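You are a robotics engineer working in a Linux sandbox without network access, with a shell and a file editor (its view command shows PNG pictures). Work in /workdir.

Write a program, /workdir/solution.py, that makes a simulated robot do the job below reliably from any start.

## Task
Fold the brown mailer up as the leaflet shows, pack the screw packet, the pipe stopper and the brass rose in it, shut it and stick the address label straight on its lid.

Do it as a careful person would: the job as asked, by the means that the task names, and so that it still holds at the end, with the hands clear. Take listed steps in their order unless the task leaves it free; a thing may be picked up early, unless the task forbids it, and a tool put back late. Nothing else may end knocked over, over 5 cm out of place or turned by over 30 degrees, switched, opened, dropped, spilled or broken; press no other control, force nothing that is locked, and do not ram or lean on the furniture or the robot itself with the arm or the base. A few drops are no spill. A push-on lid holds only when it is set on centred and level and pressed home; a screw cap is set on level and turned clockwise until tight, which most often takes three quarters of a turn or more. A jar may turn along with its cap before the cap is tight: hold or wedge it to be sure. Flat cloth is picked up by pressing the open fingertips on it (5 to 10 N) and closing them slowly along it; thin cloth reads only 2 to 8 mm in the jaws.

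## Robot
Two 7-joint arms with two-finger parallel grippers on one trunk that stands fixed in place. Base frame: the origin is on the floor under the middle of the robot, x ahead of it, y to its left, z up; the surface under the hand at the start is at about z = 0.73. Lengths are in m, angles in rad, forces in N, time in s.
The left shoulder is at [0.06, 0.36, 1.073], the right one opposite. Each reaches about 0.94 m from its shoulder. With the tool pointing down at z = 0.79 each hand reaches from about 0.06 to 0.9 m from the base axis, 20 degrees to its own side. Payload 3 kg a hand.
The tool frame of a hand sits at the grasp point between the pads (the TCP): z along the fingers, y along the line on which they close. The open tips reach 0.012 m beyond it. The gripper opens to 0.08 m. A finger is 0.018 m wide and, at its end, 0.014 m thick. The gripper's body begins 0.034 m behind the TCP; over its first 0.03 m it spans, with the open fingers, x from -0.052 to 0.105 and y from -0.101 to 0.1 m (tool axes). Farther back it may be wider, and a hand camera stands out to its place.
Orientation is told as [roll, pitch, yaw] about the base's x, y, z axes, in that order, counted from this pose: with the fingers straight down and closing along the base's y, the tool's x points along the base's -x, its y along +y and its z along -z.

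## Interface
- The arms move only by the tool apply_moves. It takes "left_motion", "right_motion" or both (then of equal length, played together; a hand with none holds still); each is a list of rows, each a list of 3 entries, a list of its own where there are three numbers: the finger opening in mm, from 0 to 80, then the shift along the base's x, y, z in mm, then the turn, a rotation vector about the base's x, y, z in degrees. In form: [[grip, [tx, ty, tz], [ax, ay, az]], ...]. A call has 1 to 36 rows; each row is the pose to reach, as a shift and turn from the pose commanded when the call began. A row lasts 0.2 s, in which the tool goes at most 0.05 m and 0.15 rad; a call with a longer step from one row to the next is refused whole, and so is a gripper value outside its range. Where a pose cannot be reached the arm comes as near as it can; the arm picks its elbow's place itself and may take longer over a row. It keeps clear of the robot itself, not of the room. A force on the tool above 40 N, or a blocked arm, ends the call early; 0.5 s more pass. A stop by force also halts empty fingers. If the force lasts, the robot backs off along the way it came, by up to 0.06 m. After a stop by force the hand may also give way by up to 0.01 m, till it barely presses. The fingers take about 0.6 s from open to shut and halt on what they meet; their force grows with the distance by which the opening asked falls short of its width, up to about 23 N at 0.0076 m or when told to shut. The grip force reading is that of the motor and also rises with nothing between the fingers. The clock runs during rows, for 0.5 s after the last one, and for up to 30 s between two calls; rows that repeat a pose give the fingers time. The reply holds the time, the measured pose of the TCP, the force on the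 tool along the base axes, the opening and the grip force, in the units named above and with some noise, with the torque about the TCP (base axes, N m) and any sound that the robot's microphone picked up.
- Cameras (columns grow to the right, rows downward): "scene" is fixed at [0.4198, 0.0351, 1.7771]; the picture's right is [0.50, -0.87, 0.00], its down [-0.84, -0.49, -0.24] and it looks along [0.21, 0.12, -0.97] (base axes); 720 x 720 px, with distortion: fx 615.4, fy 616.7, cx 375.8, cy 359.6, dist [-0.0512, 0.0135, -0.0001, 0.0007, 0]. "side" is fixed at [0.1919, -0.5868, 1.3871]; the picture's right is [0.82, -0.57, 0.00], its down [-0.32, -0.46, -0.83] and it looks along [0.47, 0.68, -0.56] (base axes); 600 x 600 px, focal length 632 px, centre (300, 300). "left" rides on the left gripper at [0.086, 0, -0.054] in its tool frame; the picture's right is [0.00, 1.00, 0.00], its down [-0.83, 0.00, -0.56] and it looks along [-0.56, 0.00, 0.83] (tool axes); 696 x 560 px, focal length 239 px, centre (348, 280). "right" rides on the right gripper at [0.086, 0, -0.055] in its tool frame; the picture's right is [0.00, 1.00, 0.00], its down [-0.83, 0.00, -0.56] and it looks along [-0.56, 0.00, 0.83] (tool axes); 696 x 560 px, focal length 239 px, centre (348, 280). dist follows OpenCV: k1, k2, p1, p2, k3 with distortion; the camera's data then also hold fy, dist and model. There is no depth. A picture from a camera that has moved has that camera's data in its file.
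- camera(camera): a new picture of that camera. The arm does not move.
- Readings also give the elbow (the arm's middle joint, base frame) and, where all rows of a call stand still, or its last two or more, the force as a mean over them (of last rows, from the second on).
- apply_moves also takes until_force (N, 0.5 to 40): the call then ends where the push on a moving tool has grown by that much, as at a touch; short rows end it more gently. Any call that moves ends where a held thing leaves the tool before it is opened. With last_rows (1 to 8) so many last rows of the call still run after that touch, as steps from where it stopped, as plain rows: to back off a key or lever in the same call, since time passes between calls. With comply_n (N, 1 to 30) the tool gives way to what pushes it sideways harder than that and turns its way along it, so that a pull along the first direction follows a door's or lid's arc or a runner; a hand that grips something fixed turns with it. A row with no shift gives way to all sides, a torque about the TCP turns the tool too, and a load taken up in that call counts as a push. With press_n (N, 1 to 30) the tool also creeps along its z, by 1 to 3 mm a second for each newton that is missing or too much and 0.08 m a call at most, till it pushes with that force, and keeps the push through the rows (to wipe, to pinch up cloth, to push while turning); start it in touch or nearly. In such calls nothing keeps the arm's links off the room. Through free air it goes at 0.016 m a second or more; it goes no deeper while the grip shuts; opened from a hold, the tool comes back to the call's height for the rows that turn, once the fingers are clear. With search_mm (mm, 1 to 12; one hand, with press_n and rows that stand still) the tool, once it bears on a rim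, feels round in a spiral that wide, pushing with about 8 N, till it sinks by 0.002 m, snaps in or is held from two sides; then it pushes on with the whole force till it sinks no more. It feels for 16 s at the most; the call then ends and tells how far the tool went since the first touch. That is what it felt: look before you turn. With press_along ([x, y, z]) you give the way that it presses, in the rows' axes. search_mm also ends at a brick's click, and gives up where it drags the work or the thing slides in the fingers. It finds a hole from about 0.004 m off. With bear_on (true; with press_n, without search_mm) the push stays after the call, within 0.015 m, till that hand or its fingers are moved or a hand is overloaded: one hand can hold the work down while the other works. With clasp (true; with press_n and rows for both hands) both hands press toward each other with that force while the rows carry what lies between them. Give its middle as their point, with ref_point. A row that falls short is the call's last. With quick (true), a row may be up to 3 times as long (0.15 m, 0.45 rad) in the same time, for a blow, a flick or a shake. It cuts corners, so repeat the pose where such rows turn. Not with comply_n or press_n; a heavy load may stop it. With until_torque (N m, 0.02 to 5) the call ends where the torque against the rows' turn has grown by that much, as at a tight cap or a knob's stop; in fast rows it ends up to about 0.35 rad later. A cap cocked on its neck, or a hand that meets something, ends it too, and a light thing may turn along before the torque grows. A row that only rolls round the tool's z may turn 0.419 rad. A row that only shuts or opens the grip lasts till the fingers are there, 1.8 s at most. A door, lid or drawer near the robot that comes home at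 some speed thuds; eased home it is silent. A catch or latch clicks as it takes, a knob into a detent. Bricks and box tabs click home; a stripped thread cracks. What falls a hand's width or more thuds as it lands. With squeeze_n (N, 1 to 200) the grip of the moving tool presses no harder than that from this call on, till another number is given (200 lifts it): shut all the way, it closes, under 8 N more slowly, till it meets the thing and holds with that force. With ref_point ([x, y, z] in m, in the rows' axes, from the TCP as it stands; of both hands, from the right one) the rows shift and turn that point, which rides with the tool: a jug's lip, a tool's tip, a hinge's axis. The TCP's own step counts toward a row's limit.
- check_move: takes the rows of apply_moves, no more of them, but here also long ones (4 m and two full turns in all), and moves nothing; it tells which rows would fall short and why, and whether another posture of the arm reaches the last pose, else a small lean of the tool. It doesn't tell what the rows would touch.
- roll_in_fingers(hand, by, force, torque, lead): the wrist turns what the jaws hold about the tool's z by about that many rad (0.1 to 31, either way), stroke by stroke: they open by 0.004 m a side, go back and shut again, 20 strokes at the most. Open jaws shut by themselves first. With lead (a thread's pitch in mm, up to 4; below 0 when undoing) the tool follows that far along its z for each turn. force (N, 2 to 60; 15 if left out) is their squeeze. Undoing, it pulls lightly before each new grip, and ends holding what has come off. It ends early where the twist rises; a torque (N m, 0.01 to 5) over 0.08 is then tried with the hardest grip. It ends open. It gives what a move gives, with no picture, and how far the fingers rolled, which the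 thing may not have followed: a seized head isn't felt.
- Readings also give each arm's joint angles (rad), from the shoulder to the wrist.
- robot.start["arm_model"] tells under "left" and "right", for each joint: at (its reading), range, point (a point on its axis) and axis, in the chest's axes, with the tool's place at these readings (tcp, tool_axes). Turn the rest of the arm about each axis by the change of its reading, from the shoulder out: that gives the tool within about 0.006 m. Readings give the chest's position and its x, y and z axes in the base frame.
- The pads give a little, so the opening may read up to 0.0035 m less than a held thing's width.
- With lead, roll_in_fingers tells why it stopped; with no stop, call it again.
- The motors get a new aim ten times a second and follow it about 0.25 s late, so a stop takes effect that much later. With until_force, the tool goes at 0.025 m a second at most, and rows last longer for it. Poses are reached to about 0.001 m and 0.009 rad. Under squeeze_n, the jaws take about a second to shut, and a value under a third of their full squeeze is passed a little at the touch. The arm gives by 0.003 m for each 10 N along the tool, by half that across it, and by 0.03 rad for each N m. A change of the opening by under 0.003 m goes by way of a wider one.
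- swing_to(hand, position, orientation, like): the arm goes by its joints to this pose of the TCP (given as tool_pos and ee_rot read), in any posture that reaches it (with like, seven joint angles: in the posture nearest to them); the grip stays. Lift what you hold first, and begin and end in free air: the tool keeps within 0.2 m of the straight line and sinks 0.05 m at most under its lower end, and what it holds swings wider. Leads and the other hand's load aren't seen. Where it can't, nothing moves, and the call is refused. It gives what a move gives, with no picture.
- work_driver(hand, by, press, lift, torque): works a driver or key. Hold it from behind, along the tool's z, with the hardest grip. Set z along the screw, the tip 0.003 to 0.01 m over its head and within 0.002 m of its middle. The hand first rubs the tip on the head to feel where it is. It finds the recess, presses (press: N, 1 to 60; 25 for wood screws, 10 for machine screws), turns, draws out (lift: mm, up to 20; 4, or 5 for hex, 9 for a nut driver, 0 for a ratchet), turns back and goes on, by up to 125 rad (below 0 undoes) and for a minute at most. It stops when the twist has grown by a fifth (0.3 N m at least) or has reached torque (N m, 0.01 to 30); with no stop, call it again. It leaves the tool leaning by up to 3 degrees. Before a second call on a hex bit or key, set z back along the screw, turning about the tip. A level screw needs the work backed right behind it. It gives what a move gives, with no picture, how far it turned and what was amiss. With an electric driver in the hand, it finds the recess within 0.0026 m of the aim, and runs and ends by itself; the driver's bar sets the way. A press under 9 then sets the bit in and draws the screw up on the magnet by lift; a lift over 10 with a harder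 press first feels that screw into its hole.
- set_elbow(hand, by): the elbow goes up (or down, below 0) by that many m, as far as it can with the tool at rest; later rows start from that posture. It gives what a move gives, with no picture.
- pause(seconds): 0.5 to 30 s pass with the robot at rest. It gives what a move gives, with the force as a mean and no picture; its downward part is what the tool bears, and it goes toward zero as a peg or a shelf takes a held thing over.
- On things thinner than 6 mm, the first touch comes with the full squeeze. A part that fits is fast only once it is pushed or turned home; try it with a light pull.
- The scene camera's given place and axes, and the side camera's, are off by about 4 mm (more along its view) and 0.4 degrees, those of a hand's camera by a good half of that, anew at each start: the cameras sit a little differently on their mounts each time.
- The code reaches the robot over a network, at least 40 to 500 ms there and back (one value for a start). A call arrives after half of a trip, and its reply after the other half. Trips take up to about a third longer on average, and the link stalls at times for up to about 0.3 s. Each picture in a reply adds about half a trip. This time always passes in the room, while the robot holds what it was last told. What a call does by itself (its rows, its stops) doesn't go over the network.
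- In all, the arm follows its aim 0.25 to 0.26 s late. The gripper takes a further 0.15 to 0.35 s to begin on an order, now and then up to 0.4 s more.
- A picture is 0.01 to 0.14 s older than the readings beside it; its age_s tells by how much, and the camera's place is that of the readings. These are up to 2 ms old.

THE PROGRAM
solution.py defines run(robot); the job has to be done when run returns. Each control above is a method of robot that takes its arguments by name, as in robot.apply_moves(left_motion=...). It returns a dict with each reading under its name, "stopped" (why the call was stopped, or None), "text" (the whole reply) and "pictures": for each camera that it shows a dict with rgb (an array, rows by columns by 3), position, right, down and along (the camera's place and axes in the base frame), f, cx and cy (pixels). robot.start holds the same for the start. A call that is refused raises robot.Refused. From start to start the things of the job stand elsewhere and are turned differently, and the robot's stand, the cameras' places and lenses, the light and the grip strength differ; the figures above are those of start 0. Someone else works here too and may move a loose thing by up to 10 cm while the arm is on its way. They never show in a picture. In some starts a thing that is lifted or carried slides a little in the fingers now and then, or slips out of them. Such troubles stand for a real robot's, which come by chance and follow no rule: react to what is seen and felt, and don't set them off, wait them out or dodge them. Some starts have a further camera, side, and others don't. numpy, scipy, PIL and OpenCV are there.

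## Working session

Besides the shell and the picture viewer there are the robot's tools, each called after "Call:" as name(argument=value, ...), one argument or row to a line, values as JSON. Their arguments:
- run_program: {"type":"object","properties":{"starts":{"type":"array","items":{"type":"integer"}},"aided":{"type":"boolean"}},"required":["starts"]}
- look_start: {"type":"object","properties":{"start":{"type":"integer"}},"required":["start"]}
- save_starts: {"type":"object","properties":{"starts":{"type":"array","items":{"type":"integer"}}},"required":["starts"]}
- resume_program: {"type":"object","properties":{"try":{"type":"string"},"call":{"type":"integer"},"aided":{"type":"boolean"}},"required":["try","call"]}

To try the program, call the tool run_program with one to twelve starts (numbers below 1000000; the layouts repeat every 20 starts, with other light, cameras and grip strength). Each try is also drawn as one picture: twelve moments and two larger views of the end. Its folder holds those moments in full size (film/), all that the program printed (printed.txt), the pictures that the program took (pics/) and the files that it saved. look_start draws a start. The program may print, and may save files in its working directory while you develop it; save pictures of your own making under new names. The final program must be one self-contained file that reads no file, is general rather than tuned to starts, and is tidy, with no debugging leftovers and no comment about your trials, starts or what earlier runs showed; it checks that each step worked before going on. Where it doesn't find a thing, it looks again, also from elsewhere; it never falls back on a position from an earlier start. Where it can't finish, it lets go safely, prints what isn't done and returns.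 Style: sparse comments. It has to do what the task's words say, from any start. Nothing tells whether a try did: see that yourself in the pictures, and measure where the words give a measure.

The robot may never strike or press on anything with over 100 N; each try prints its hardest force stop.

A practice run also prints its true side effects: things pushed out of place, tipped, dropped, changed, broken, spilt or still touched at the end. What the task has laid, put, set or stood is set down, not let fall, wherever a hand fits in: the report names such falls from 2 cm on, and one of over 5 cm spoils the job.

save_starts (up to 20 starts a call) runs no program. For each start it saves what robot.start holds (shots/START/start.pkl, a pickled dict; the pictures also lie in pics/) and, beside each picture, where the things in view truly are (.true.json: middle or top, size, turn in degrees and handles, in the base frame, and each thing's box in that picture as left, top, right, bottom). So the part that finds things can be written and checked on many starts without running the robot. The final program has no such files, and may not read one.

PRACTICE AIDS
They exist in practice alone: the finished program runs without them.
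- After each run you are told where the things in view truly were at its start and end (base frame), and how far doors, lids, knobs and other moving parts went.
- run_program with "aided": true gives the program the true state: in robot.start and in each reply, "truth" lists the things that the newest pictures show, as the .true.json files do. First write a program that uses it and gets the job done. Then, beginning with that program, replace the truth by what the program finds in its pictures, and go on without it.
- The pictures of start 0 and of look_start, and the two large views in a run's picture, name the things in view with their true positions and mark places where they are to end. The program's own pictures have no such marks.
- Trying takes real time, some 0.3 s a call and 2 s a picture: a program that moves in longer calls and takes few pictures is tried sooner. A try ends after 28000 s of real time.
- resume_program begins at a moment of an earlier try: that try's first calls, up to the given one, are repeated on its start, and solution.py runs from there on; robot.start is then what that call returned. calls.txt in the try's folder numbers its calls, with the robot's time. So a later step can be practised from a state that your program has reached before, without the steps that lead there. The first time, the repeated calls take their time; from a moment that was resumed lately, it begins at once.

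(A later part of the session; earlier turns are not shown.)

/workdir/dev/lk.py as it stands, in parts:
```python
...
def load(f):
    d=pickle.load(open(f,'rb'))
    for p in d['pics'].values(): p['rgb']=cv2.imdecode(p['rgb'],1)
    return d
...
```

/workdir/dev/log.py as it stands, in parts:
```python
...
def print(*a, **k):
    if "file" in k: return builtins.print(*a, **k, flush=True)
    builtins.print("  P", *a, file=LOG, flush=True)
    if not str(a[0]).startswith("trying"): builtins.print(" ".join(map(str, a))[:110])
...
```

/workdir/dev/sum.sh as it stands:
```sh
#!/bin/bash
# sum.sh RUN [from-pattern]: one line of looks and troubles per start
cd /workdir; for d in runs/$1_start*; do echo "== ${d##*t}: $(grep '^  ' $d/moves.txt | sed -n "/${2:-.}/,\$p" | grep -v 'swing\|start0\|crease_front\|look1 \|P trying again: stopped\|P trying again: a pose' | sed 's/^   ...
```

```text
truly, at the start (base frame, m): brown mailer middle [0.438, -0.04, 0.743], turned -90.0 degrees; screw packet middle [0.523, 0.224, 0.75], turned -109.0 degrees; brown mailer inside top [0.442, -0.04, 0.745], turned -90.0 degrees; pipe stopper middle [0.415, 0.3, 0.75], turned -7.0 degrees; brass rose middle [0.649, 0.3, 0.75], turned -109.0 degrees; address label middle [0.493, -0.34, 0.817], turned -90.0 degrees; brown mailer right wall top middle [0.438, -0.191, 0.743], turned to -0.0 degrees (shut 90.0, open 0.0); brown mailer right inner wall middle [0.438, -0.223, 0.743], turned to -0.0 degrees (shut 90.0, open 0.0); brown mailer right outer wall middle [0.438, -0.158, 0.743], turned to 0.0 degrees (shut 90.0, open 0.0); label feeder middle [0.554, -0.34, 0.779], turned -90.0 degrees; brown mailer right back ear middle [0.518, -0.147, 0.743], turned to 0.0 degrees (shut 90.0,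 open 0.0); brown mailer left inner wall middle [0.438, 0.143, 0.743], turned to -0.0 degrees (shut 90.0, open 0.0); brown mailer right front ear middle [0.358, -0.147, 0.743], turned to -0.0 degrees (shut 90.0, open 0.0); brown mailer right lid wing middle [0.599, -0.138, 0.743], turned to 0.0 degrees (shut 90.0, open 0.0); brown mailer left wall top middle [0.438, 0.111, 0.743], turned to -0.0 degrees (shut 90.0, open 0.0); brown mailer left back ear middle [0.518, 0.068, 0.743], turned to 0.0 degrees (shut 90.0, open 0.0)
truly, at the end (base frame, m): brown mailer middle [0.458, -0.04, 0.744], turned -91.0 degrees; screw packet middle [0.523, 0.224, 0.75], turned -109.0 degrees; brown mailer inside top [0.462, -0.04, 0.745], turned -91.0 degrees; pipe stopper middle [0.415, 0.3, 0.75], turned -7.0 degrees; brass rose middle [0.649, 0.3, 0.75], turned -109.0 degrees; address label middle [0.493, -0.34, 0.817], turned -90.0 degrees; brown mailer left lid wing middle [0.525, 0.057, 0.852], turned to 0.1 degrees (shut 90.0, open 0.0); brown mailer right lid wing middle [0.517, -0.139, 0.852], turned to 6.5 degrees (shut 90.0, open 0.0); brown mailer left wall top middle [0.462, 0.085, 0.794], turned to 36.1 degrees (shut 90.0, open 0.0); brown mailer left inner wall middle [0.461, 0.058, 0.806], turned to 73.5 degrees (shut 90.0, open 0.0); brown mailer right inner wall middle [0.454, -0.222, 0.744], turned to 0.7 degrees (shut 90.0, open 0.0); brown mailer left outer wall middle [0.461, 0.067, 0.767], turned to 52.0 degrees (shut 90.0, open 0.0); brown mailer right wall top middle [0.455, -0.19, 0.744], turned to -0.6 degrees (shut 90.0, open 0.0); brown mailer left back ear middle [0.493, 0.047, 0.774], turned to 83.3 degrees (shut 90.0, open 0.0); brown mailer right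 back ear middle [0.489, -0.128, 0.774], turned to 82.9 degrees (shut 90.0, open 0.0); brown mailer right outer wall middle [0.455, -0.158, 0.744], turned to -0.1 degrees (shut 90.0, open 0.0)
truly, parts that move: brown mailer right wall top turns from 90 (shut) to 0 (open) degrees: -0 at the start, -0.9 to 0.4 on the way, -0.6 at the end; brown mailer right inner wall turns from 90 (shut) to 0 (open) degrees: -0 at the start, -0 to 1 on the way, 0.7 at the end; brown mailer right outer wall turns from 90 (shut) to 0 (open) degrees: 0 at the start, -1.5 to 3.6 on the way, -0.1 at the end; brown mailer right back ear turns from 90 (shut) to 0 (open) degrees: 0 at the start, -27.8 to 147.3 on the way, 82.9 at the end; brown mailer left inner wall turns from 90 (shut) to 0 (open) degrees: -0 at the start, -1.2 to 128.7 on the way, 73.5 at the end; brown mailer right front ear turns from 90 (shut) to 0 (open) degrees: -0 at the start, -26.1 to 161.1 on the way, 90.7 at the end; brown mailer right lid wing turns from 90 (shut) to 0 (open) degrees: 0 at the start, 0 to 18.8 on the way, 6.5 at the end; brown mailer left wall top turns from 90 (shut) to 0 (open) degrees: -0 at the start, -0.8 to 64.7 on the way, 36.1 at the end
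stopped (it did not work); not done: roll in the left side; roll in the right side; pack the brass rose; pack

start 73: the program ran to its end; ended at 980 s after 398 calls; force stops 1, the hardest at 44 N; side effects: parcel label is still touched; picture: runs/082_start73/film.png
truly, at the start (base frame, m): brown mailer middle [0.488, 0.031, 0.743], turned -90.0 degrees; screw packet middle [0.611, 0.22, 0.75], turned 19.0 degrees; brown mailer inside top [0.492, 0.031, 0.745], turned -90.0 degrees; pipe stopper middle [0.652, 0.309, 0.75], turned 41.0 degrees; brass rose middle [0.508, 0.372, 0.75], turned 41.0 degrees; address label middle [0.542, -0.27, 0.817], turned -90.0 degrees; brown mailer right outer wall middle [0.488, -0.087, 0.743], turned to 0.0 degrees (shut 90.0, open 0.0); brown mailer right wall top middle [0.487, -0.12, 0.743], turned to -0.0 degrees (shut 90.0, open 0.0); brown mailer right back ear middle [0.567, -0.077, 0.743], turned to 0.0 degrees (shut 90.0, open 0.0); brown mailer right inner wall middle [0.487, -0.152, 0.743], turned to -0.0 degrees (shut 90.0, open 0.0); brown mailer left inner wall middle [0.488, 0.213, 0.743], turned to -0.0 degrees (shut 90.0, open 0.0); label feeder middle [0.603, -0.27, 0.779], turned -90.0 degrees; brown mailer left wall top middle [0.488, 0.181, 0.743], turned to -0.0 degrees (shut 90.0, open 0.0); brown mailer right front ear middle [0.408, -0.077, 0.743], turned to -0.0 degrees (shut 90.0, open 0.0); brown mailer right lid wing middle [0.648, -0.068, 0.743], turned to 0.0 degrees (shut 90.0, open 0.0); brown mailer back wall middle [0.569, 0.03, 0.743], turned to -0.0 degrees (shut 90.0, open 0.0)
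truly, at the end (base frame, m): brown mailer middle [0.512, 0.047, 0.743], turned -88.0 degrees; screw packet middle [0.538, 0.048, 0.753], turned 92.0 degrees; brown mailer inside top [0.516, 0.047, 0.745], turned -88.0 degrees; pipe stopper middle [0.498, 0.072, 0.753], turned 102.0 degrees; brass rose middle [0.498, 0.016, 0.753], turned 94.0 degrees; address label middle [0.499, -0.144, 0.868], turned 0.0 degrees; brown mailer right wall top middle [0.516, -0.038, 0.803], turned to 84.6 degrees (shut 90.0, open 0.0); brown mailer left wall top middle [0.509, 0.132, 0.803], turned to 88.7 degrees (shut 90.0, open 0.0); brown mailer right outer wall middle [0.516, -0.041, 0.773], turned to 89.5 degrees (shut 90.0, open 0.0); brown mailer left outer wall middle [0.509, 0.136, 0.773], turned to 89.5 degrees (shut 90.0, open 0.0); brown mailer right back ear middle [0.544, -0.037, 0.771], turned to 89.5 degrees (shut 90.0, open 0.0); brown mailer right inner wall middle [0.515, -0.034, 0.774], turned to 94.6 degrees (shut 90.0, open 0.0); brown mailer right lid wing middle [0.516, -0.029, 0.779], turned to 91.6 degrees (shut 90.0, open 0.0); brown mailer left back ear middle [0.538, 0.133, 0.771], turned to 89.5 degrees (shut 90.0, open 0.0); brown mailer left lid wing middle [0.511, 0.125, 0.779], turned to 89.0 degrees (shut 90.0, open 0.0); brown mailer left inner wall middle [0.509, 0.129, 0.774], turned to 90.6 degrees (shut 90.0, open 0.0)
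truly, parts that move: brown mailer right outer wall turns from 90 (shut) to 0 (open) degrees: 0 at the start, -2.5 to 90.4 on the way, 89.5 at the end; brown mailer right wall top turns from 90 (shut) to 0 (open) degrees: -0 at the start, -0.9 to 105.6 on the way, 84.6 at the end; brown mailer right back ear turns from 90 (shut) to 0 (open) degrees: 0 at the start, -26.1 to 145.6 on the way, 89.5 at the end; brown mailer right inner wall turns from 90 (shut) to 0 (open) degrees: -0 at the start, -0 to 109.3 on the way, 94.6 at the end; brown mailer left inner wall turns from 90 (shut) to 0 (open) degrees: -0 at the start, -7.2 to 112.8 on the way, 90.6 at the end; brown mailer left wall top turns from 90 (shut) to 0 (open) degrees: -0 at the start, -0.9 to 113.8 on the way, 88.7 at the end; brown mailer right front ear turns from 90 (shut) to 0 (open) degrees: -0 at the start, -23.8 to 156.3 on the way, 89.4 at the end; brown mailer right lid wing turns from 90 (shut) to 0 (open) degrees: 0 at the start, 0 to 171.1 on the way, 91.6 at the end
stopped (it did not work); not done: stick on the label
```

```bash
cd /workdir; bash dev/sum.sh 082 . 50
```

```text
== 61: |W|W tf56|W fw88 bw87 tf33|  ! fold_ear:820 row 4 (l hand) 43 N  [[-8, 96, 28]]|El bw74 lfe55 lbe86 d[14,-24,-2]|El fw76 lfe88 lbe87|reposition fw88|Er bw87 rfe90 rbe85|Sl|Sl liw72|Sl c1 low90 liw179|reposition c1|Sr c1|Sr c1 riw70|Sr c2 row88 riw178|reposition c2|pack brass rose c2|pack brass rose c2|pack pipe stopper c2|pack pipe stopper c2|pack screw packet c2|pack screw packet c2|pack screw packet c2|Gl c2 llw93|Gr c2 rlw90|shut c2 l88 tf106|  label None ([-62, 26, 0], -1, 0)|stick_label c2|  label ([-61.0, 26.5], 0.0) ([-62, 26, 0], -1, 0)|stick_label c2|  label None ([-62, 26, 0], -1, 0)|  P trying again: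 the label is not where it was|stick_label c2 l88|  label None ([-12, -292, 15], -1, 0)|  label None ([-62, 26, 0], -1, 0)|stick_label c2|  label ([-61.0, 26.0], -0.75) ([-62, 26, 0], -1, 0)|stick_label c2|  label None ([-62, 26, 0], -1, 0)|  P trying again: the label is not where it was|stick_label c2 l91|  label None ([-12, -292, 15], -1, 0)|  label None ([-62, 26, 0], -1, 0)|stick_label c2|  label ([-61.5, 26.5], -1.0) ([-62, 26, 0], -1, 0)|stick_label c2|  label None ([-62, 26, 0], -1, 0)|  P trying again: the label is not where it was|stick_label c2 l91|
== 62: |W|W tf56|W fw87 bw85 tf12|El fw75 bw69 lfe91 lbe85|Er fw87 bw86 rfe89 rbe81|Sl|Sl liw72|Sl c1 low89 liw178 d[6,0,0]|reposition c1|Sr c1|Sr c1 riw74|Sr c2 rbe81!89 row89 riw178|reposition c2|pack brass rose c2|pack brass rose c2|pack pipe stopper c2|pack pipe stopper c2|pack screw packet c2|pack screw packet c2|pack screw packet c2|Gl c2 llw87|Gr c2 rlw90|shut c2 l88 tf85|  label ([-12.5, 26.0], 0.25) ([-11, 27, 0], 0, 0)|stick_label c2|  label ([-11.5, 26.5], 0.75) ([-11, 27, 0], 0, 0)|stick_label c2|  label None ([0, 1, 17], 0, 48)|stick_label c2|  label None ([1, 1, 17], 0, 41)|  P trying again: the label is not in the fingers|stick_label c2 l88|  label ([-10.0, -102.5], -5.75) ([-20, -170, 73], 70, 90)|  label ([-10.0, -102.5], -5.75) ([-20, -170, 73], 70, 90)|  label ([-10.0, -102.5], -5.75) ([-20, -170, 73], 70, 90)|  P done|
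== 63: |W|W tf55|W fw88 bw86 tf33|El fw76 bw69 lfe88 lbe85|Er fw88 bw86 rfe86 rbe86|Sl|Sl liw75|Sl c1 low89 liw180|reposition c1|Sr c1|Sr c1 riw72|Sr c2 row88 riw177|reposition c2|pack brass rose c2|pack brass rose c2|pack pipe stopper c2|pack pipe stopper c2|pack pipe stopper c2|pack pipe stopper c2|pack screw packet c2|pack screw packet c2|pack screw packet c2|Gl c2 llw88|Gr c2 rlw88|shut c2 l91 tf85|  label None ([-28, 23, 0], -2, 0)|stick_label c2|  label ([-28.0, 23.5], -2.25) ([-28, 23, 0], -2, 0)|stick_label c2|  label ([-26.5, 24.0], -2.25) ([-28, 23, 0], -2, 0)|stick_label c2|  label None ([1, 0, 2], 1, 35)|stick_label c2|  label None ([1, -1, 1], 1, 35)|  P trying again: the label is not in the fingers|stick_label c2 l91|  label ([-11.5, -113.0], -18.5) ([-16, -93, -26], -37, 132)|  label ([-11.5, -113.0], -18.5) ([-16, -93, -26], -37, 132)|  label ([-11.5, -113.0], -18.5) ([-16, -93, -26], -37, 132)|  P done|
== 68: |W|W tf57|W fw88 bw87 tf33|El fw76 bw75 lfe90 lbe85|Er fw87 bw87 rfe90 rbe84|Sl|Sl liw74|Sl low48 liw107 d[5,-1,0]|Sl|Sl low48 liw107 d[6,0,0]|Sl|Sl low48 liw107 d[6,0,0]|  P stopped (it did not work); not done: roll in the l side; roll in the r side; pack the brass rose|
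== 71: |  label None ([-46, -29, 0], -8, 0)|seek_label|  label ([-46.5, -30.5], -7.5) ([-46, -29, 0], -8, 0)|seek_label|W|W tf56|W fw88 bw86 tf31|  ! fold_ear:820 row 4 (l hand) 44 N  [[-8, 94, 28]]|El bw71 lfe51 lbe83 d[20,-23,-3]|El fw76 lfe88 lbe83|  ! fold_ear:816 row 8 (r hand) 40 N  [[6, -167, 51]]|Er rfe-13 rbe-5|  ! fold_ear:816 row 8 (r hand) 40 N  [[7, -166, 52]]|Er rfe-13 rbe-5|  ! fold_ear:816 row 8 (r hand) 40 N  [[6, -168, 53]]|Er rfe-13 rbe-5|  P stopped (it did not work); not done: fold in the r ears; roll in the l side; roll in the right s|
== 73: |draw_near d[6,0,0]|W|W tf56|W fw88 bw86 tf35|  ! fold_ear:820 row 4 (l hand) 44 N  [[-7, 96, 29]]|El bw71 lfe52 lbe83 d[16,-28,-3]|El fw76 lfe88 lbe84|reposition fw88|Er bw87 rfe90 rbe84|Sl|Sl liw71|Sl c1 low89 liw179 d[7,-1,0]|reposition c1|Sr c1|Sr c1 riw71|Sr c2 row89 riw172!179|reposition c2|pack brass rose c2|pack brass rose c2|pack pipe stopper c2|pack pipe stopper c2|pack screw packet c2|pack screw packet c2|pack screw packet c2|pack screw packet c2|pack screw packet c2|pack screw packet c2|Gl c2 llw89|Gr c2 rlw89 d[4,3,2]|shut c2 l91 tf91|  label None ([-31, 22, 0], -2, 0)|stick_label c2|  label ([-32.0, 22.0], -2.25) ([-31, 22, 0], -2, 0)|stick_label c2|  label ([-31.0, 22.0], -2.5) ([-31, 22, 0], -2, 0)|stick_label c2|  label None ([2, 0, -2], 1, 47)|stick_label c2|  label None ([2, 0, -2], 1, 47)|  P trying again: the label is not in the fingers|stick_label c2 l91|  label None ([-17, -171, 77], 64, 88)|  label None ([-67, 147, 62], 64, 88)|stick_label c2|  label None ([-66, 74, 93], 68, 76)|stick_label c2|  label None ([-28, -15, 141], 18, 88)|stick_label c2|  label None ([-109, 96, 161], 11, 90)|
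== 74: |draw_near d[6,1,0]|W|W tf57|W fw89 bw85 tf33|reposition|  ! fold_ear:820 row 7 (r hand) 40 N  [[-9, 88, 29]]|El bw71 lfe49 lbe82 d[14,-27,-3]|El fw76 lfe89 lbe85|reposition fw88|Er bw86 rfe86 rbe84|Sl|Sl liw74|Sl c1 low89 liw178 d[8,-3,0]|reposition c1 d[0,4,1]|Sr c1|Sr c1 riw72|Sr c2 row90 riw178|reposition c2|pack brass rose c2|pack brass rose c2|pack pipe stopper c2|pack pipe stopper c2|  ! survey_items:958 a pose was out of reach [[146, 238, 223]]|  ! back_out:238 a pose was out of reach [[146, 238, 224]]|  ! back_out:238 a pose was out of reach [[152, 237, 190]]|pack pipe stopper c2|pack pipe stopper c2|pack pipe stopper c2|  ! survey_items:958 a pose was out of reach [[147, 238, 225]]|  ! back_out:238 a pose was out of reach [[146, 238, 226]]|  ! back_out:238 a pose was out of reach [[151, 236, 200]]|pack pipe stopper c2|pack pipe stopper c2|pack pipe stopper c2|  ! survey_items:958 a pose was out of reach [[146, 236, 221]]|  ! back_out:238 a pose was out of reach [[146, 236, 224]]|  ! back_out:238 a pose was out of reach [[154, 233, 182]]|pack pipe stopper c2|  P stopped (it did not work); not done: pack the pipe stopper; pack the screw packet; fold the l li|
== 75: |  label None ([6, 40, 0], 0, 0)|seek_label|  label ([5.0, 40.0], -0.5) ([6, 40, 0], 0, 0)|seek_label|W|W tf56|W fw87 bw87 tf30|  ! fold_ear:820 row 3 (l hand) 44 N  [[-9, 96, 28]]|El bw73 lfe51 lbe85 d[13,-23,-2]|El fw76 lfe87 lbe86|reposition fw88|Er bw87 rfe89 rbe81|Sl|Sl liw71|Sl c1 low89 liw178|reposition c1|Sr c1|Sr c1 riw74|Sr c1 row52 riw108|Sr c1|Sr c2 rbe81!89 row89 riw178|reposition c2 d[-4,-1,-1]|pack brass rose c2|pack brass rose c2|pack pipe stopper c2|pack pipe stopper c2|pack screw packet c2|pack screw packet c2|pack screw packet c2|Gl c2 llw91|Gr c2 rlw89|shut c2 fw83 l91 tf82|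  label None ([-58, 27, 0], -1, 0)|stick_label c2|  label None ([-58, 27, 0], -1, 0)|stick_label c2|  label ([-59.0, 26.5], -0.75) ([-58, 27, 0], -1, 0)|stick_label c2|  label None ([-58, 27, 0], -1, 0)|  P trying again: the label is not where it was|stick_label c2 l91|  label None ([-8, -292, 15], -1, 0)|  label None ([-58, 26, 0], -1, 0)|stick_label c2|  label None ([-58, 26, 0], -1, 0)|stick_label c2|  label ([-58.5, 26.5], -0.75) ([-58, 26, 0], -1, 0)|stick_label c2|  label None ([-58, 26, 0], -1, 0)|
== 77: |W|W tf57|W fw88 bw86 tf36|  ! fold_ear:820 row 5 (l hand) 43 N  [[-7, 95, 28]]|El fw83 bw74 lfe50 lbe87 d[14,-22,-3]|El fw77 lfe89 lbe87|reposition fw88|Er bw87 rfe87 rbe84|Sl|Sl liw73|Sl c1 low89 liw178 d[6,-3,0]|reposition c1|Sr c1|Sr c1 riw72|Sr c2 row89 riw178|reposition c2|pack brass rose c2|pack brass rose c2|pack pipe stopper c2|pack pipe stopper c2|pack screw packet c2|pack screw packet c2|pack screw packet c2|Gl c2 llw89|Gr c2 rlw86|shut c2 l88 tf94|  label None ([-26, 27, 0], 0, 0)|stick_label c2|  label ([-26.0, 26.0], 0.0) ([-26, 27, 0], 0, 0)|stick_label c2|  label ([-25.0, 26.0], 0.25) ([-26, 27, 0], 0, 0)|stick_label c2|  label None ([0, 1, 5], -1, 22)|stick_label c2|  label None ([0, 1, 4], -1, 22)|  P trying again: the label is not in the fingers|stick_label c2 l88|  label None ([-19, -186, 71], -85, 94)|  label None ([-69, 132, 56], -85, 94)|stick_label c2|  label None ([-68, 55, 85], -74, 101)|stick_label c2|  label None ([-26, -24, 138], -71, 106)|stick_label c2|  label None ([-109, 85, 157], -52, 101)|  P trying again: the label is not to be seen|stick_label c2 l88|  label None ([-19, -185, 70], -84, 93)|  label None ([-69, 133, 55], -84, 93)|
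== 79: |draw_near d[6,0,0]|W|W tf56|W fw88 bw85 tf38|reposition|El fw75 bw69 lfe90 lbe85|Er fw88 bw85 rfe87 rbe85|Sl|Sl liw73 d[-6,0,2]|Sl c1 bw91 low89 liw181 d[9,-1,0]|reposition c1|Sr c1|Sr c1 riw72|Sr c2 row89 riw178|reposition c2|pack brass rose c2|pack brass rose c2|pack pipe stopper c2|pack pipe stopper c2|pack screw packet c2|pack screw packet c2|pack screw packet c2|Gl c2 llw87|Gr c2 rlw87|shut c2 l88 tf70|  label None ([30, 26, 0], 0, 0)|stick_label c2|  label ([30.0, 25.5], 0.0) ([30, 26, 0], 0, 0)|stick_label c2|  label ([30.5, 25.0], -0.25) ([30, 26, 0], 0, 0)|stick_label c2|  label None ([5, 1, 4], -2, 11)|stick_label c2|  label None ([5, 1, 3], -3, 15)|  P trying again: the label is not in the fingers|stick_label c2 l88|  label None ([-22, -167, 75], 26, 90)|  label None ([-72, 151, 60], 26, 90)|stick_label c2|  label None ([-71, 70, 89], 11, 90)|stick_label c2|  label None ([-30, -9, 139], 0, 93)|stick_label c2|  label None ([-110, 102, 160], 5, 90)|  P trying again: the label is not to be seen|stick_label c2 l91|  label None ([-21, -166, 72], 21, 91)|  label None ([-71, 152, 57], 21, 91)|stick_label c2|
```

```bash
cd /workdir
for s in 62 63 73 77 79 61; do echo $s $(grep '^  \(shoot\|look\).*stick' runs/082_start$s/moves.txt | head -5 | awk '{print $1}'); done
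```

```text
62 shoot27 shoot28 shoot29 look30
63 shoot29 shoot30 shoot31 shoot32 look33
73 shoot33 shoot34 shoot35 shoot36 look37
77 shoot29 shoot30 shoot31 shoot32 look33
79 shoot29 shoot30 shoot31 shoot32 look33
61 shoot29 shoot30 look31 shoot32 shoot33
```

```bash
cd /workdir; python3 - <<'E'
import sys; sys.path.insert(0,'dev'); import lk,cv2,numpy as np
def grid(fs,cols=3,out='dev/a.png'):
    ims=[list(lk.load(f)['pics'].values())[0]['rgb'][:,:,::-1] for f in fs]
    ims+= [ims[0]*0]*(-len(ims)%cols)
    cv2.imwrite(out,np.vstack([np.hstack(ims[i:i+cols]) for i in range(0,len(ims),cols)]))
R='runs/082_start%d/look%02d.pkl'
grid([R%a for a in [(62,28),(62,29),(73,35),(79,31),(61,30),(61,29)]])
E
```

```text
(no output)
```

View /workdir/dev/a.png

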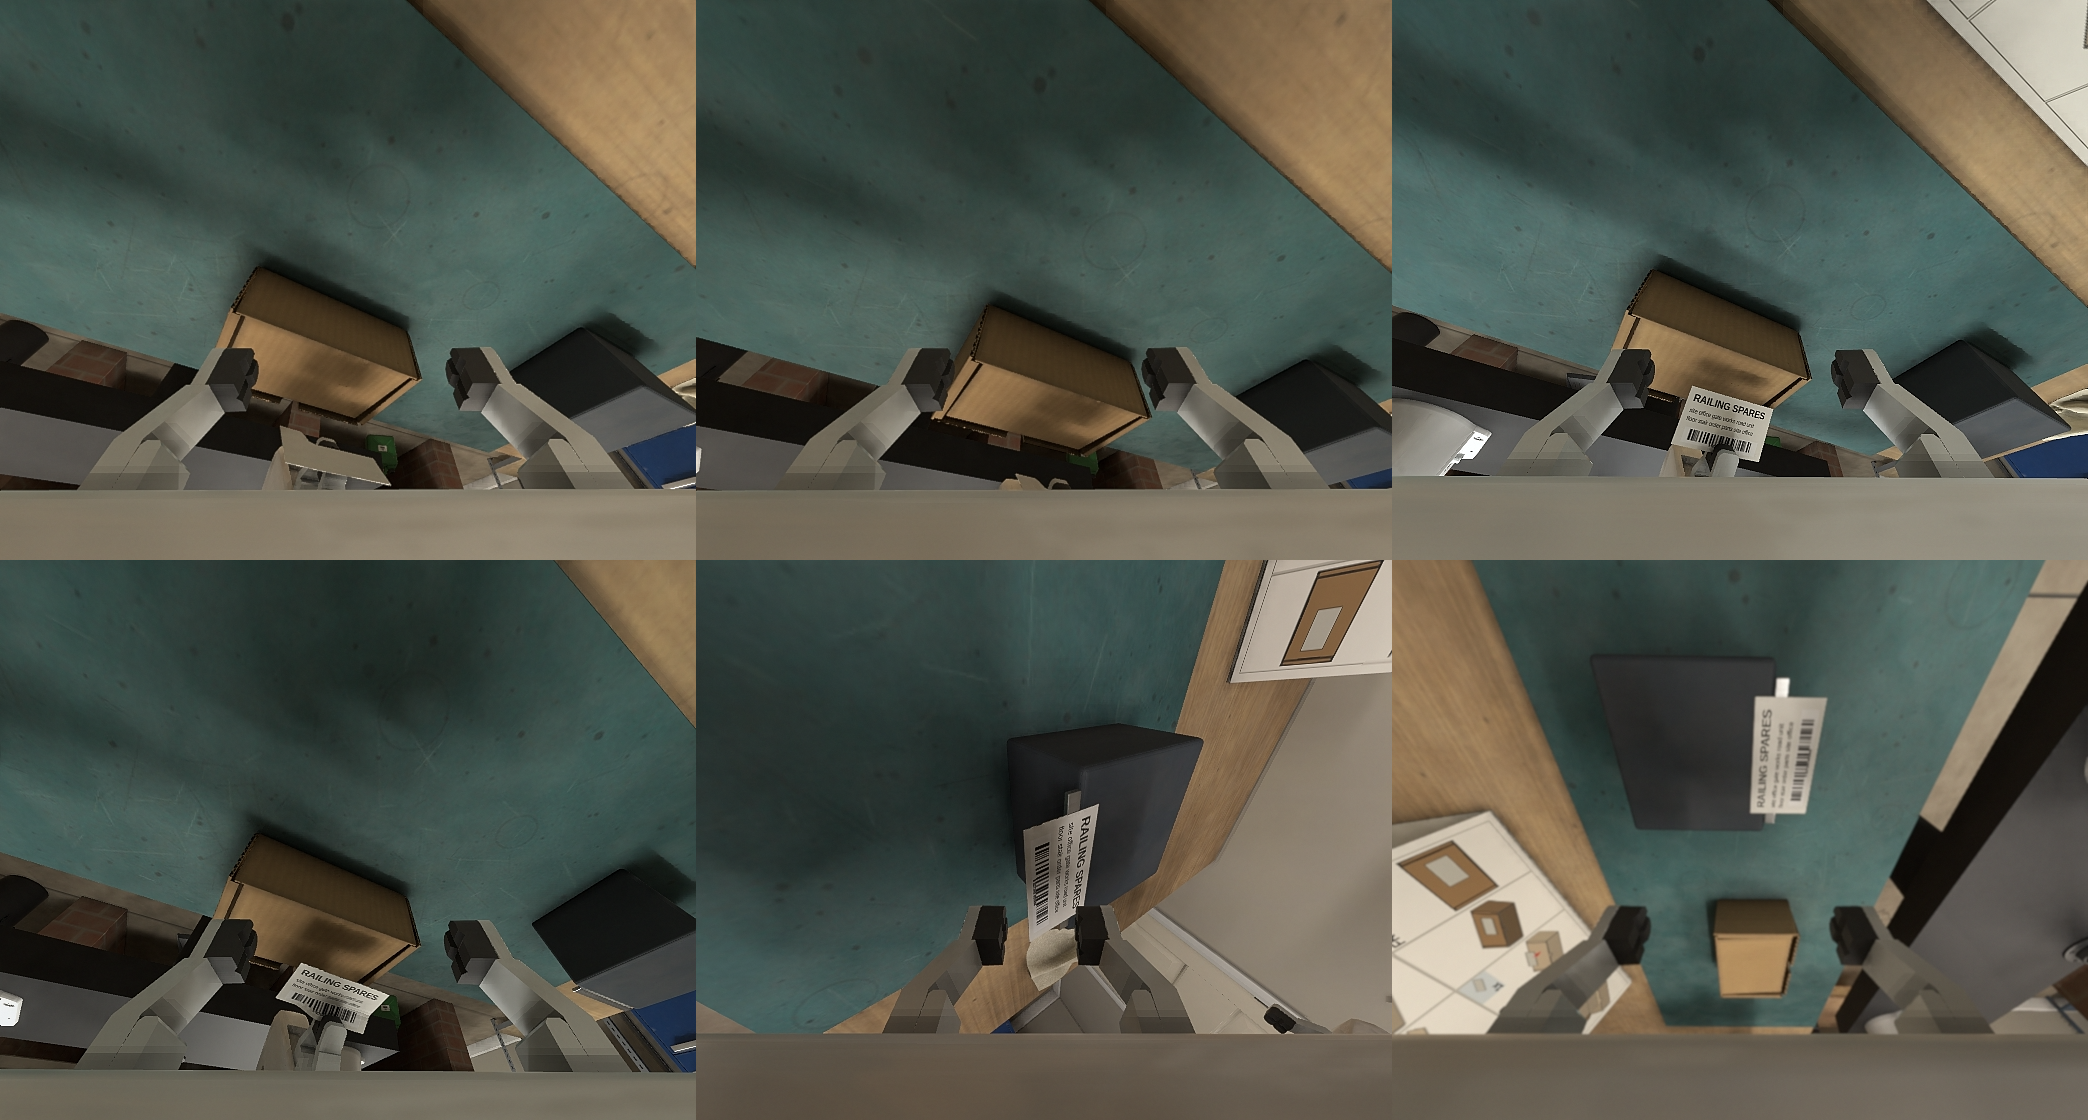

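```bash
cd /workdir; sed -n '/^def take_label/,/^# ----.*job/p' dev/old/steps081.py; for s in 62 73 79 63 77; do echo == $s; grep -A9 '^stick_label$' runs/082_start$s/moves.txt | grep -A9 'take_label' | head -3 >/dev/null; grep 'take_label' runs/082_start$s/moves.txt | head -6 | sed 's/|l .*|R/R/' | cut -c1-150; done
```

```text
def take_label(A, M):
    """Pinches the middle of the long edge that stands out of the feeder."""
    h = "right"
    found = M.label(75)
    for place in (V(20, -260, 170), V(-30, -300, 200)):
        if found is None:
            A.go({h: place}, hold=1)
            M.shoot(h)
            found = M.label(75)
    for near in (False, True):
        if found is None:
            raise Trouble("the label is not to be seen")
        R = rot(Z, found[1]) @ mat(out(h, 0, -35))
        p, o = found[0] - rot(Z, found[1]) @ V(13, 6, 0), A.local(h, A.O, A.F @ R)[1]
        if not near:
            A.go({h: [(p + V(-5, 0, 55), o + V(0, 15, 0), 30), (p - R[:, 2] * 20, o)]}, hold=1)
            M.shoot(h)
            found = M.label(75)
    A.go({h: [(p - R[:, 2] * 20, o), p - R[:, 2] * 8, p]}, hold=1)
    A.go({h: (None, None, 0)}, hold=2, squeeze_n=5)
    A.go({h: [p + Z * 10, p + Z * 45]}, step=20, carry=True)


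def stick_label(A, M):
    h, k = "right", "left"
    take_label(A, M)
    grip = LABEL_PLACE + V(0, -6, 0)
    q = grip + V(22 - 35 * cs(45)[1], 0, 35 * cs(45)[0])
    A.go({h: [(q + Z * 30, out(h, 0, -45)), q + Z * 12]}, step=20, hold=1, carry=True)
    M.shoot(h)
    M.label(None)
    A.go({h: [q + Z * 8, q, grip + V(-7, 0, 19), grip + V(-10, 0, 12.5)]}, step=3, hold=1)
    o = tilted(-112, 44)
    r = LABEL_PLACE + V(22, 27, 0) - mat(o)[:, 0] * 9
    A.go({k: [(r + V(20, 60, 45), o, 0), r + V(3, 8, 12)] + [r + Z * z for z in (5, 2, 0, -2, -4)]}, hold=2)
    A.go({h: [(None, None, 9)] * 3 + [grip + V(-25, 0, 13), grip + V(-45, 0, 23)]}, step=4, squeeze_n=200)
    A.go({h: [(V(-45, -70, 115), out(h, 0, -30)), (V(20, -190, 140), out(h))], k: [r + Z * 5, r + V(0, 5, 20), (V(10, 10, 80), out(k))]})
    for du in (11, -11):
        A.go({k: [LABEL_PLACE + V(du, dv, z) for dv in (31, 15, 0, -15, -31) for z in (5, 0, -4.5, -4.5, 5)]})


# ---------------------------------------------------------------- the job
== 62
take_label:1146 t770 c2 R [10.7,-320.2,94.7] d[0,0,0] F[0,-1,0] w30 e1.21 q2.4,-2.1,0.5,-0.4
take_label:1154 t772 c2 R [24.8,-319.5,74.4] d[0,0,1] F[1,0,0] w30 e1.20 q2.4,-2.2,0.6,-0.4
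take_label:1155 t775 c2 R [25.7,-320.1,74.4] d[-1,0,1] F[-1,0,0] w7 e1.20 q2.4,-2.2,0.5,-0.4
take_label:1156 t776 c2 R [25.6,-319.4,88.5] d[-1,0,1] F[1,0,0] w7 e1.21 q2.4,-2.1,0.5,-0.4
take_label:1159 t777 c2 R [35.2,-289.4,119.5] d[0,0,1] F[0,0,1] w7 e1.22 q2.4,-2.0,0.6,-0.4
== 73
take_label:1146 t895 c2 R [-8.3,-320.9,93.5] d[-1,-2,1] F[0,0,0] w30 e1.24 q2.6,-2.2,0.8,0.1
take_label:1154 t897 c2 R [4.5,-322.4,73.8] d[1,-1,1] F[-1,0,1] w30 e1.22 q2.6,-2.3,0.8,0.1
take_label:1155 t900 c2 R [4.6,-322.6,75.7] d[1,-1,-1] F[-1,-1,4] w7 e1.22 q2.6,-2.3,0.8,0.1
take_label:1156 t902 c2 R [5.6,-322.7,88.5] d[0,-1,1] F[0,0,0] w4 e1.23 q2.6,-2.2,0.8,0.1
take_label:1159 t903 c2 R [15.9,-293.2,118.4] d[-1,0,2] F[0,0,0] w0 e1.24 q2.6,-2.1,0.9,0.1
== 79
take_label:1146 t901 c2 R [52.5,-321.4,94.2] d[1,1,0] F[0,1,-1] w30 e1.22 q2.3,-2.1,0.6,-0.3
take_label:1154 t903 c2 R [66.8,-321.8,74.1] d[0,1,1] F[-1,-1,0] w30 e1.20 q2.3,-2.1,0.6,-0.3
take_label:1155 t907 c2 R [66.4,-320.7,73.9] d[1,0,1] F[0,0,0] w0 e1.20 q2.3,-2.1,0.6,-0.3
take_label:1156 t908 c2 R [66.5,-321.4,87.9] d[1,1,1] F[0,0,0] w1 e1.21 q2.3,-2.1,0.6,-0.3
take_label:1159 t910 c2 R [76.5,-291.1,119.4] d[1,0,1] F[-1,-1,0] w1 e1.23 q2.3,-2.0,0.6,-0.3
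== 63
take_label:1146 t807 c2 R [-6.1,-320.8,95.3] d[1,-1,-1] F[0,0,0] w30 e1.22 q2.8,-2.3,0.6,-0.4
take_label:1154 t808 c2 R [8.5,-320.6,75.3] d[1,-1,0] F[0,0,0] w30 e1.20 q2.7,-2.3,0.6,-0.3
take_label:1155 t811 c2 R [8.3,-320.5,77.8] d[1,-1,-3] F[1,0,7] w4 e1.21 q2.7,-2.3,0.6,-0.3
take_label:1156 t812 c2 R [8.7,-321.1,89.1] d[1,-1,0] F[0,1,0] w0 e1.21 q2.7,-2.3,0.6,-0.3
take_label:1159 t813 c2 R [18.7,-290.1,119.6] d[1,-2,0] F[-1,0,-1] w0 e1.23 q2.7,-2.2,0.6,-0.3
== 77
take_label:1146 t864 c2 R [-3.1,-319.7,94.4] d[0,0,0] F[-1,0,0] w30 e1.22 q2.6,-2.2,0.6,-0.4
take_label:1154 t866 c2 R [11.9,-320.0,75.2] d[0,0,0] F[0,-1,0] w30 e1.20 q2.5,-2.3,0.6,-0.4
take_label:1155 t869 c2 R [12.0,-320.1,74.9] d[-1,0,0] F[0,0,0] w0 e1.20 q2.5,-2.3,0.6,-0.4
take_label:1156 t870 c2 R [11.8,-320.2,88.8] d[0,0,0] F[1,0,0] w0 e1.21 q2.5,-2.2,0.6,-0.4
take_label:1159 t872 c2 R [22.2,-288.3,118.8] d[-1,-2,1] F[-1,1,0] w0 e1.22 q2.6,-2.1,0.6,-0.4
```

```bash
cd /workdir; for s in 42 48 53 54 57 59; do echo == $s; grep 'stick_label\|take_label' runs/081_start$s/moves.txt | sed -n '2,8p' | sed 's/|l .*|R/R/' | cut -c1-150; done; python3 - <<'E'
import sys,glob; sys.path.insert(0,'dev'); import pickle,numpy as np
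for f in sorted(glob.glob('runs/081_start*/look*.pkl')):
    d=pickle.load(open(f,'rb')); t=d['truth'].get('address label')
    if d['step'].startswith('stick') and t and t['tilt']>3: print(f,t)
E
```

```text
== 42
take_label:729 t627 c2 R [-5.7,-313.3,90.9] d[0,1,0] F[0,0,0] w30 e1.21 q2.4,-2.2,0.5,-0.4
  shoot26 stick_label t627 c2
take_label:732 t629 c2 R [6.8,-313.7,74.3] d[-1,1,1] F[0,1,1] w30 e1.20 q2.4,-2.2,0.5,-0.4
take_label:733 t632 c2 R [6.7,-313.6,74.7] d[-1,1,0] F[0,0,0] w0 e1.20 q2.4,-2.2,0.5,-0.4
take_label:734 t633 c2 R [6.0,-311.6,119.4] d[0,-1,1] F[0,-1,0] w0 e1.24 q2.4,-2.0,0.5,-0.4
stick_label:742 t637 c2 R [-3.5,-27.6,96.8] d[1,0,2] F[0,0,0] w0 e1.19 q2.5,-2.4,1.1,0.2
  shoot27 stick_label t637 c2 tf=88
== 48
take_label:729 t661 c2 R [21.1,-305.8,91.6] d[0,1,0] F[1,0,0] w30 e1.25 q2.8,-2.3,0.7,-0.0
  shoot25 stick_label t661 c2 fw~83
take_label:732 t663 c2 R [31.9,-304.4,73.6] d[1,-1,1] F[-1,-1,1] w30 e1.24 q2.7,-2.4,0.7,0.0
take_label:733 t666 c2 R [31.9,-303.7,74.0] d[1,-1,1] F[0,-1,-1] w1 e1.24 q2.7,-2.4,0.7,0.0
take_label:734 t668 c2 R [33.6,-304.0,120.2] d[-1,-1,0] F[1,0,0] w1 e1.27 q2.8,-2.2,0.6,-0.1
stick_label:742 t672 c2 R [-3.7,-26.1,99.7] d[1,-2,-1] F[-1,0,0] w1 e1.24 q2.6,-2.2,1.3,0.6
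  shoot26 stick_label t672 c2 tf=88
== 53
take_label:729 t654 c2 R [36.5,-303.0,92.1] d[-1,0,-1] F[-1,0,0] w30 e1.27 q2.6,-2.2,0.7,0.1
  shoot29 stick_label t654 c2
take_label:732 t656 c2 R [47.2,-301.7,74.7] d[-1,-1,0] F[1,-1,-1] w30 e1.25 q2.6,-2.3,0.7,0.2
take_label:733 t659 c2 R [47.2,-301.2,74.9] d[-1,-1,0] F[0,0,0] w1 e1.25 q2.6,-2.3,0.7,0.2
take_label:734 t661 c2 R [47.3,-301.5,119.6] d[-1,-1,0] F[0,0,-1] w1 e1.28 q2.6,-2.1,0.7,0.1
stick_label:742 t664 c2 R [-3.7,-27.9,98.3] d[1,0,0] F[0,0,0] w1 e1.24 q2.4,-2.1,1.2,0.6
  shoot30 stick_label t664 c2 tf=88
== 54
take_label:729 t683 c2 R [47.1,-306.6,90.4] d[0,1,1] F[-1,0,0] w30 e1.23 q2.3,-2.1,0.6,-0.1
  shoot28 stick_label t683 c2 fw~82
take_label:732 t684 c2 R [59.0,-306.4,74.3] d[0,0,1] F[-1,0,0] w30 e1.21 q2.3,-2.2,0.6,-0.1
take_label:733 t688 c2 R [59.1,-306.2,74.4] d[0,0,1] F[-1,0,1] w1 e1.21 q2.3,-2.2,0.6,-0.1
take_label:734 t689 c2 R [58.8,-305.9,119.3] d[0,0,1] F[0,0,-1] w1 e1.24 q2.3,-2.0,0.6,-0.2
stick_label:742 t693 c2 R [-2.7,-28.5,97.6] d[0,0,1] F[0,-1,0] w1 e1.21 q2.3,-2.2,1.1,0.4
  shoot29 stick_label t693 c2 tf=88
== 57
take_label:729 t683 c2 R [7.1,-278.2,91.0] d[0,0,0] F[0,0,0] w30 e1.24 q2.6,-2.3,0.6,-0.1 stops so far: 1, the hardest at 43 N
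  shoot26 stick_label t683 c2 fw~83
take_label:732 t685 c2 R [19.4,-279.8,74.4] d[-1,0,1] F[0,0,0] w30 e1.23 q2.5,-2.3,0.6,-0.1 stops so far: 1, the hardest at 43 N
take_label:733 t688 c2 R [19.2,-279.7,78.1] d[-1,0,-3] F[0,-2,8] w3 e1.23 q2.5,-2.3,0.6,-0.1 stops so far: 1, the hardest at 43 N
take_label:734 t690 c2 R [18.3,-279.4,119.3] d[0,-1,1] F[0,0,0] w0 e1.27 q2.6,-2.1,0.6,-0.2 stops so far: 1, the hardest at 43 N
stick_label:742 t694 c2 R [-3.2,-27.4,98.4] d[0,-1,0] F[0,0,0] w0 e1.23 q2.7,-2.4,1.1,0.3 stops so far: 1, the hardest at 43 N
  shoot27 stick_label t694 c2 tf=88
== 59
take_label:729 t821 c2 R [45.6,-306.9,92.3] d[0,0,-1] F[-1,0,0] w30 e1.22 q2.3,-2.1,0.6,-0.3 stops so far: 2, the hardest at 44 N
  shoot29 stick_label t821 c2
take_label:732 t824 c2 R [56.5,-307.3,74.7] d[1,0,0] F[0,0,0] w30 e1.20 q2.3,-2.1,0.6,-0.3 stops so far: 2, the hardest at 44 N
take_label:733 t827 c2 R [54.6,-307.3,78.1] d[3,0,-3] F[-5,-1,6] w4 e1.21 q2.3,-2.1,0.6,-0.3 stops so far: 2, the hardest at 44 N
take_label:734 t829 c2 R [55.8,-306.2,120.0] d[2,-1,0] F[-1,-1,1] w0 e1.23 q2.3,-2.0,0.6,-0.3 stops so far: 2, the hardest at 44 N
stick_label:742 t833 c2 R [-3.6,-29.0,98.2] d[1,1,1] F[0,1,0] w0 e1.21 q2.4,-2.3,1.1,0.3 stops so far: 2, the hardest at 44 N
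  shoot30 stick_label t833 c2 tf=88
runs/081_start42/look27.pkl {'name': 'address label', 'centre': [0.571, -0.154, 0.833], 'size': [0.08, 0.044, 0.0], 'yaw': -88.0, 'tilt': 30, 'foot_top_z': [0.819, 0.846]}
runs/081_start43/look28.pkl {'name': 'address label', 'centre': [0.492, -0.42, 0.817], 'size': [0.08, 0.044, 0.0], 'yaw': -91.0, 'tilt': 11, 'foot_top_z': [0.812, 0.822]}
runs/081_start48/look26.pkl {'name': 'address label', 'centre': [0.456, -0.062, 0.83], 'size': [0.08, 0.044, 0.0], 'yaw': -90.0, 'tilt': 34, 'foot_top_z': [0.814, 0.845]}
runs/081_start53/look30.pkl {'name': 'address label', 'centre': [0.501, 0.005, 0.837], 'size': [0.08, 0.044, 0.0], 'yaw': -92.0, 'tilt': 21, 'foot_top_z': [0.824, 0.85]}
runs/081_start54/look29.pkl {'name': 'address label', 'centre': [0.579, -0.062, 0.827], 'size': [0.08, 0.044, 0.0], 'yaw': -90.0, 'tilt': 46, 'foot_top_z': [0.811, 0.844]}
runs/081_start55/look28.pkl {'name': 'address label', 'centre': [0.445, -0.288, 0.817], 'size': [0.08, 0.044, 0.0], 'yaw': -92.0, 'tilt': 9, 'foot_top_z': [0.813, 0.821]}
runs/081_start55/look29.pkl {'name': 'address label', 'centre': [0.445, -0.288, 0.817], 'size': [0.08, 0.044, 0.0], 'yaw': -92.0, 'tilt': 9, 'foot_top_z': [0.813, 0.821]}
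runs/081_start57/look27.pkl {'name': 'address label', 'centre': [0.523, -0.191, 0.83], 'size': [0.08, 0.044, 0.0], 'yaw': -91.0, 'tilt': 53, 'foot_top_z': [0.812, 0.848]}
runs/081_start59/look30.pkl {'name': 'address label', 'centre': [0.572, -0.113, 0.829], 'size': [0.08, 0.044, 0.0], 'yaw': -88.0, 'tilt': 41, 'foot_top_z': [0.813, 0.844]}
```

```bash
cd /workdir; python3 - <<'E'
import sys; sys.path.insert(0,'dev'); import lk,cv2,numpy as np
R='runs/%s/look%02d.pkl'
L=[('082_start62',28),('082_start63',31),('082_start73',35),('082_start77',31),('082_start79',31)]
a=[cv2.resize(list(lk.load(R%x)['pics'].values())[0]['rgb'][370:500,250:420,::-1],None,fx=2.4,fy=2.4,interpolation=cv2.INTER_CUBIC) for x in L]
L=[('081_start42',27),('081_start48',26),('081_start53',30),('081_start54',29),('081_start57',27)]
b=[cv2.resize(list(lk.load(R%x)['pics'].values())[0]['rgb'][260:430,263:433,::-1],None,fx=2.4,fy=2.4,interpolation=cv2.INTER_CUBIC) for x in L]
cv2.imwrite('dev/a.png',np.vstack([np.hstack(a),np.hstack(b)]))
E
cat dev/ik.py; cat dev/x_label.py; python3 -c "
import pickle;d=pickle.load(open('shots/0/start.pkl','rb'));print([j['range'] for j in d['arm_model']['right']['joints']] if 'joints' in d['arm_model']['right'] else d['arm_model']['right'])"
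```

```text
import pickle, numpy as np
from scipy.spatial.transform import Rotation as Rot
M = pickle.load(open('/workdir/shots/8/start.pkl', 'rb'))['arm_model']
CH = np.array([0, 0, 1.073])
def fk(h, q):
    m = M[h]; R, t = np.eye(3), np.zeros(3); A, P = [], []
    for a, p, d in zip(np.array(m['axis']), np.array(m['point']), q - np.array(m['at'])):
        A.append(R @ a); P.append(R @ p + t + CH)
        r = Rot.from_rotvec(a * d).as_matrix(); t = t + R @ (p - r @ p); R = R @ r
    return R @ np.array(m['tcp']) + t + CH, R @ np.array(m['tool_axes']).T, np.array(A), np.array(P)
def ik(h, q, p, R, n=12):
    lo, hi = np.array(M[h]['range']).T
    for _ in range(n):
        p0, R0, A, P = fk(h, q)
        e = np.r_[p - p0, 0.3 * Rot.from_matrix(R @ R0.T).as_rotvec()]
        J = np.r_[np.cross(A, p0 - P).T, 0.3 * A.T]; Ji = J.T @ np.linalg.inv(J @ J.T + 1e-4 * np.eye(6))
        q = np.clip(q + Ji @ e + 0.02 * (np.eye(7) - Ji @ J) @ (((lo + hi) / 2 - q) / (hi - lo) * 3), lo, hi)
    return q, np.linalg.norm(e)
def follow(h, poses, xy, mat):
    q = np.array(M[h]['at']); out = []
    p0, R0, _, _ = fk(h, q); o0 = np.zeros(3)
    for P in poses:
        R = mat(P[1]); p = (np.array([*xy, 742]) + P[0] - 12 * R[:, 2]) / 1000
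        n = int(max(np.linalg.norm(p - p0) / 0.03, np.abs(P[1] - o0).max() / 10)) + 1
        for t in np.arange(1, n + 1) / n: q, e = ik(h, q, p0 + (p - p0) * t, mat(o0 + (P[1] - o0) * t), 6)
        p0, o0 = p, P[1]; out.append((q, e))
    return out
def main(A):
    T = find(A, "scene", "side")
    m = np.array(T["brown mailer"]["centre"])
    x0 = round(m[0] * 1000); rose = T.get("brass rose", {"centre": [0, 0]})["centre"]
    front, lean = {(538, 1): (True, 45), (538, 0): (True, 55), (488, 1): (False, 45), (488, 0): (True, 35)}[x0, int(rose[0] > 0.52)]
    L = V(55, -300, 75)
    print("variant", front, lean)
    h = "right"
    park(A, "left", "right")
    A.go({"left": (V(60, -150, 130), ori(-90, 0, 10))})
    if front: o, p, fw = out(h, 0, -lean), L + X * -13, X
    else: o, p, fw = ori(0, 0, -lean), L + V(-14, -31, 0), Y
    z = mat(o)[:, 2]
    A.go({h: [(V(0, -260, 160), o, 30), p - z * 45, p - z * 8, p]}, hold=1); show(A, "at", h); print(posture(A, h))
    def look():
        T = truth(A, h, "left"); t = T.get("address label")
        if t: print("label", np.round(A.F.T @ (np.array(t["centre"]) * 1000 - A.O) - A.at(h), 1), t["yaw"], t["tilt"], t["size"])
    A.go({h: (None, None, 0)}, hold=3, squeeze_n=5); show(A, "shut", h); look()
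    A.go({h: [p + Z * 40]}, step=4, hold=1); show(A, "up", h); look()
    q = V(100, -300, 63) if front else V(120, -335, 63)
    A.go({h: [q + Z * 50, q + Z * (14 * cs(lean)[1] + 3)]}, step=8, hold=2); show(A, "down", h); look()
    A.go({h: (None, None, 8)}, hold=3); A.go({h: A.cmd(h) - fw * 25 + Z * 8}, step=4, hold=1); show(A, "off", h); look()
{'at': [0.29671, 0.18082, 0.08954, 1.81759, -0.01763, 1.14406, 0.39148], 'range': [[-2.86234, 2.86234], [-1.72788, 1.72788], [-2.86234, 2.86234], [0.10472, 3.03687], [-2.86234, 2.86234], [-0.57596, 3.12414], [-3.64774, 2.07694]], 'point': [[0.06, -0.36, 0.0], [0.06, -0.36, 0.0], [0.1143, -0.3434, 0.3108], [0.1895, -0.3127, 0.2961], [0.5447, -0.1675, 0.2122], [0.5447, -0.1675, 0.2122], [0.626, -0.1339, 0.1052]], 'axis': [[0.0, 0.0, 1.0], [-0.2923, 0.9563, 0.0], [0.172, 0.0526, 0.9837], [-0.3752, 0.9268, 0.0161], [0.8413, 0.3477, -0.4139], [-0.382, 0.9242, 0.0], [0.0, 0.0, -1.0]], 'slides': [False, False, False, False, False, False, False], 'tcp': [0.626, -0.1339, 0.0052], 'tool_axes': [[-1.0, -0.0005, 0.0], [-0.0005, 1.0, 0.0], [0.0, 0.0, -1.0]]}
```

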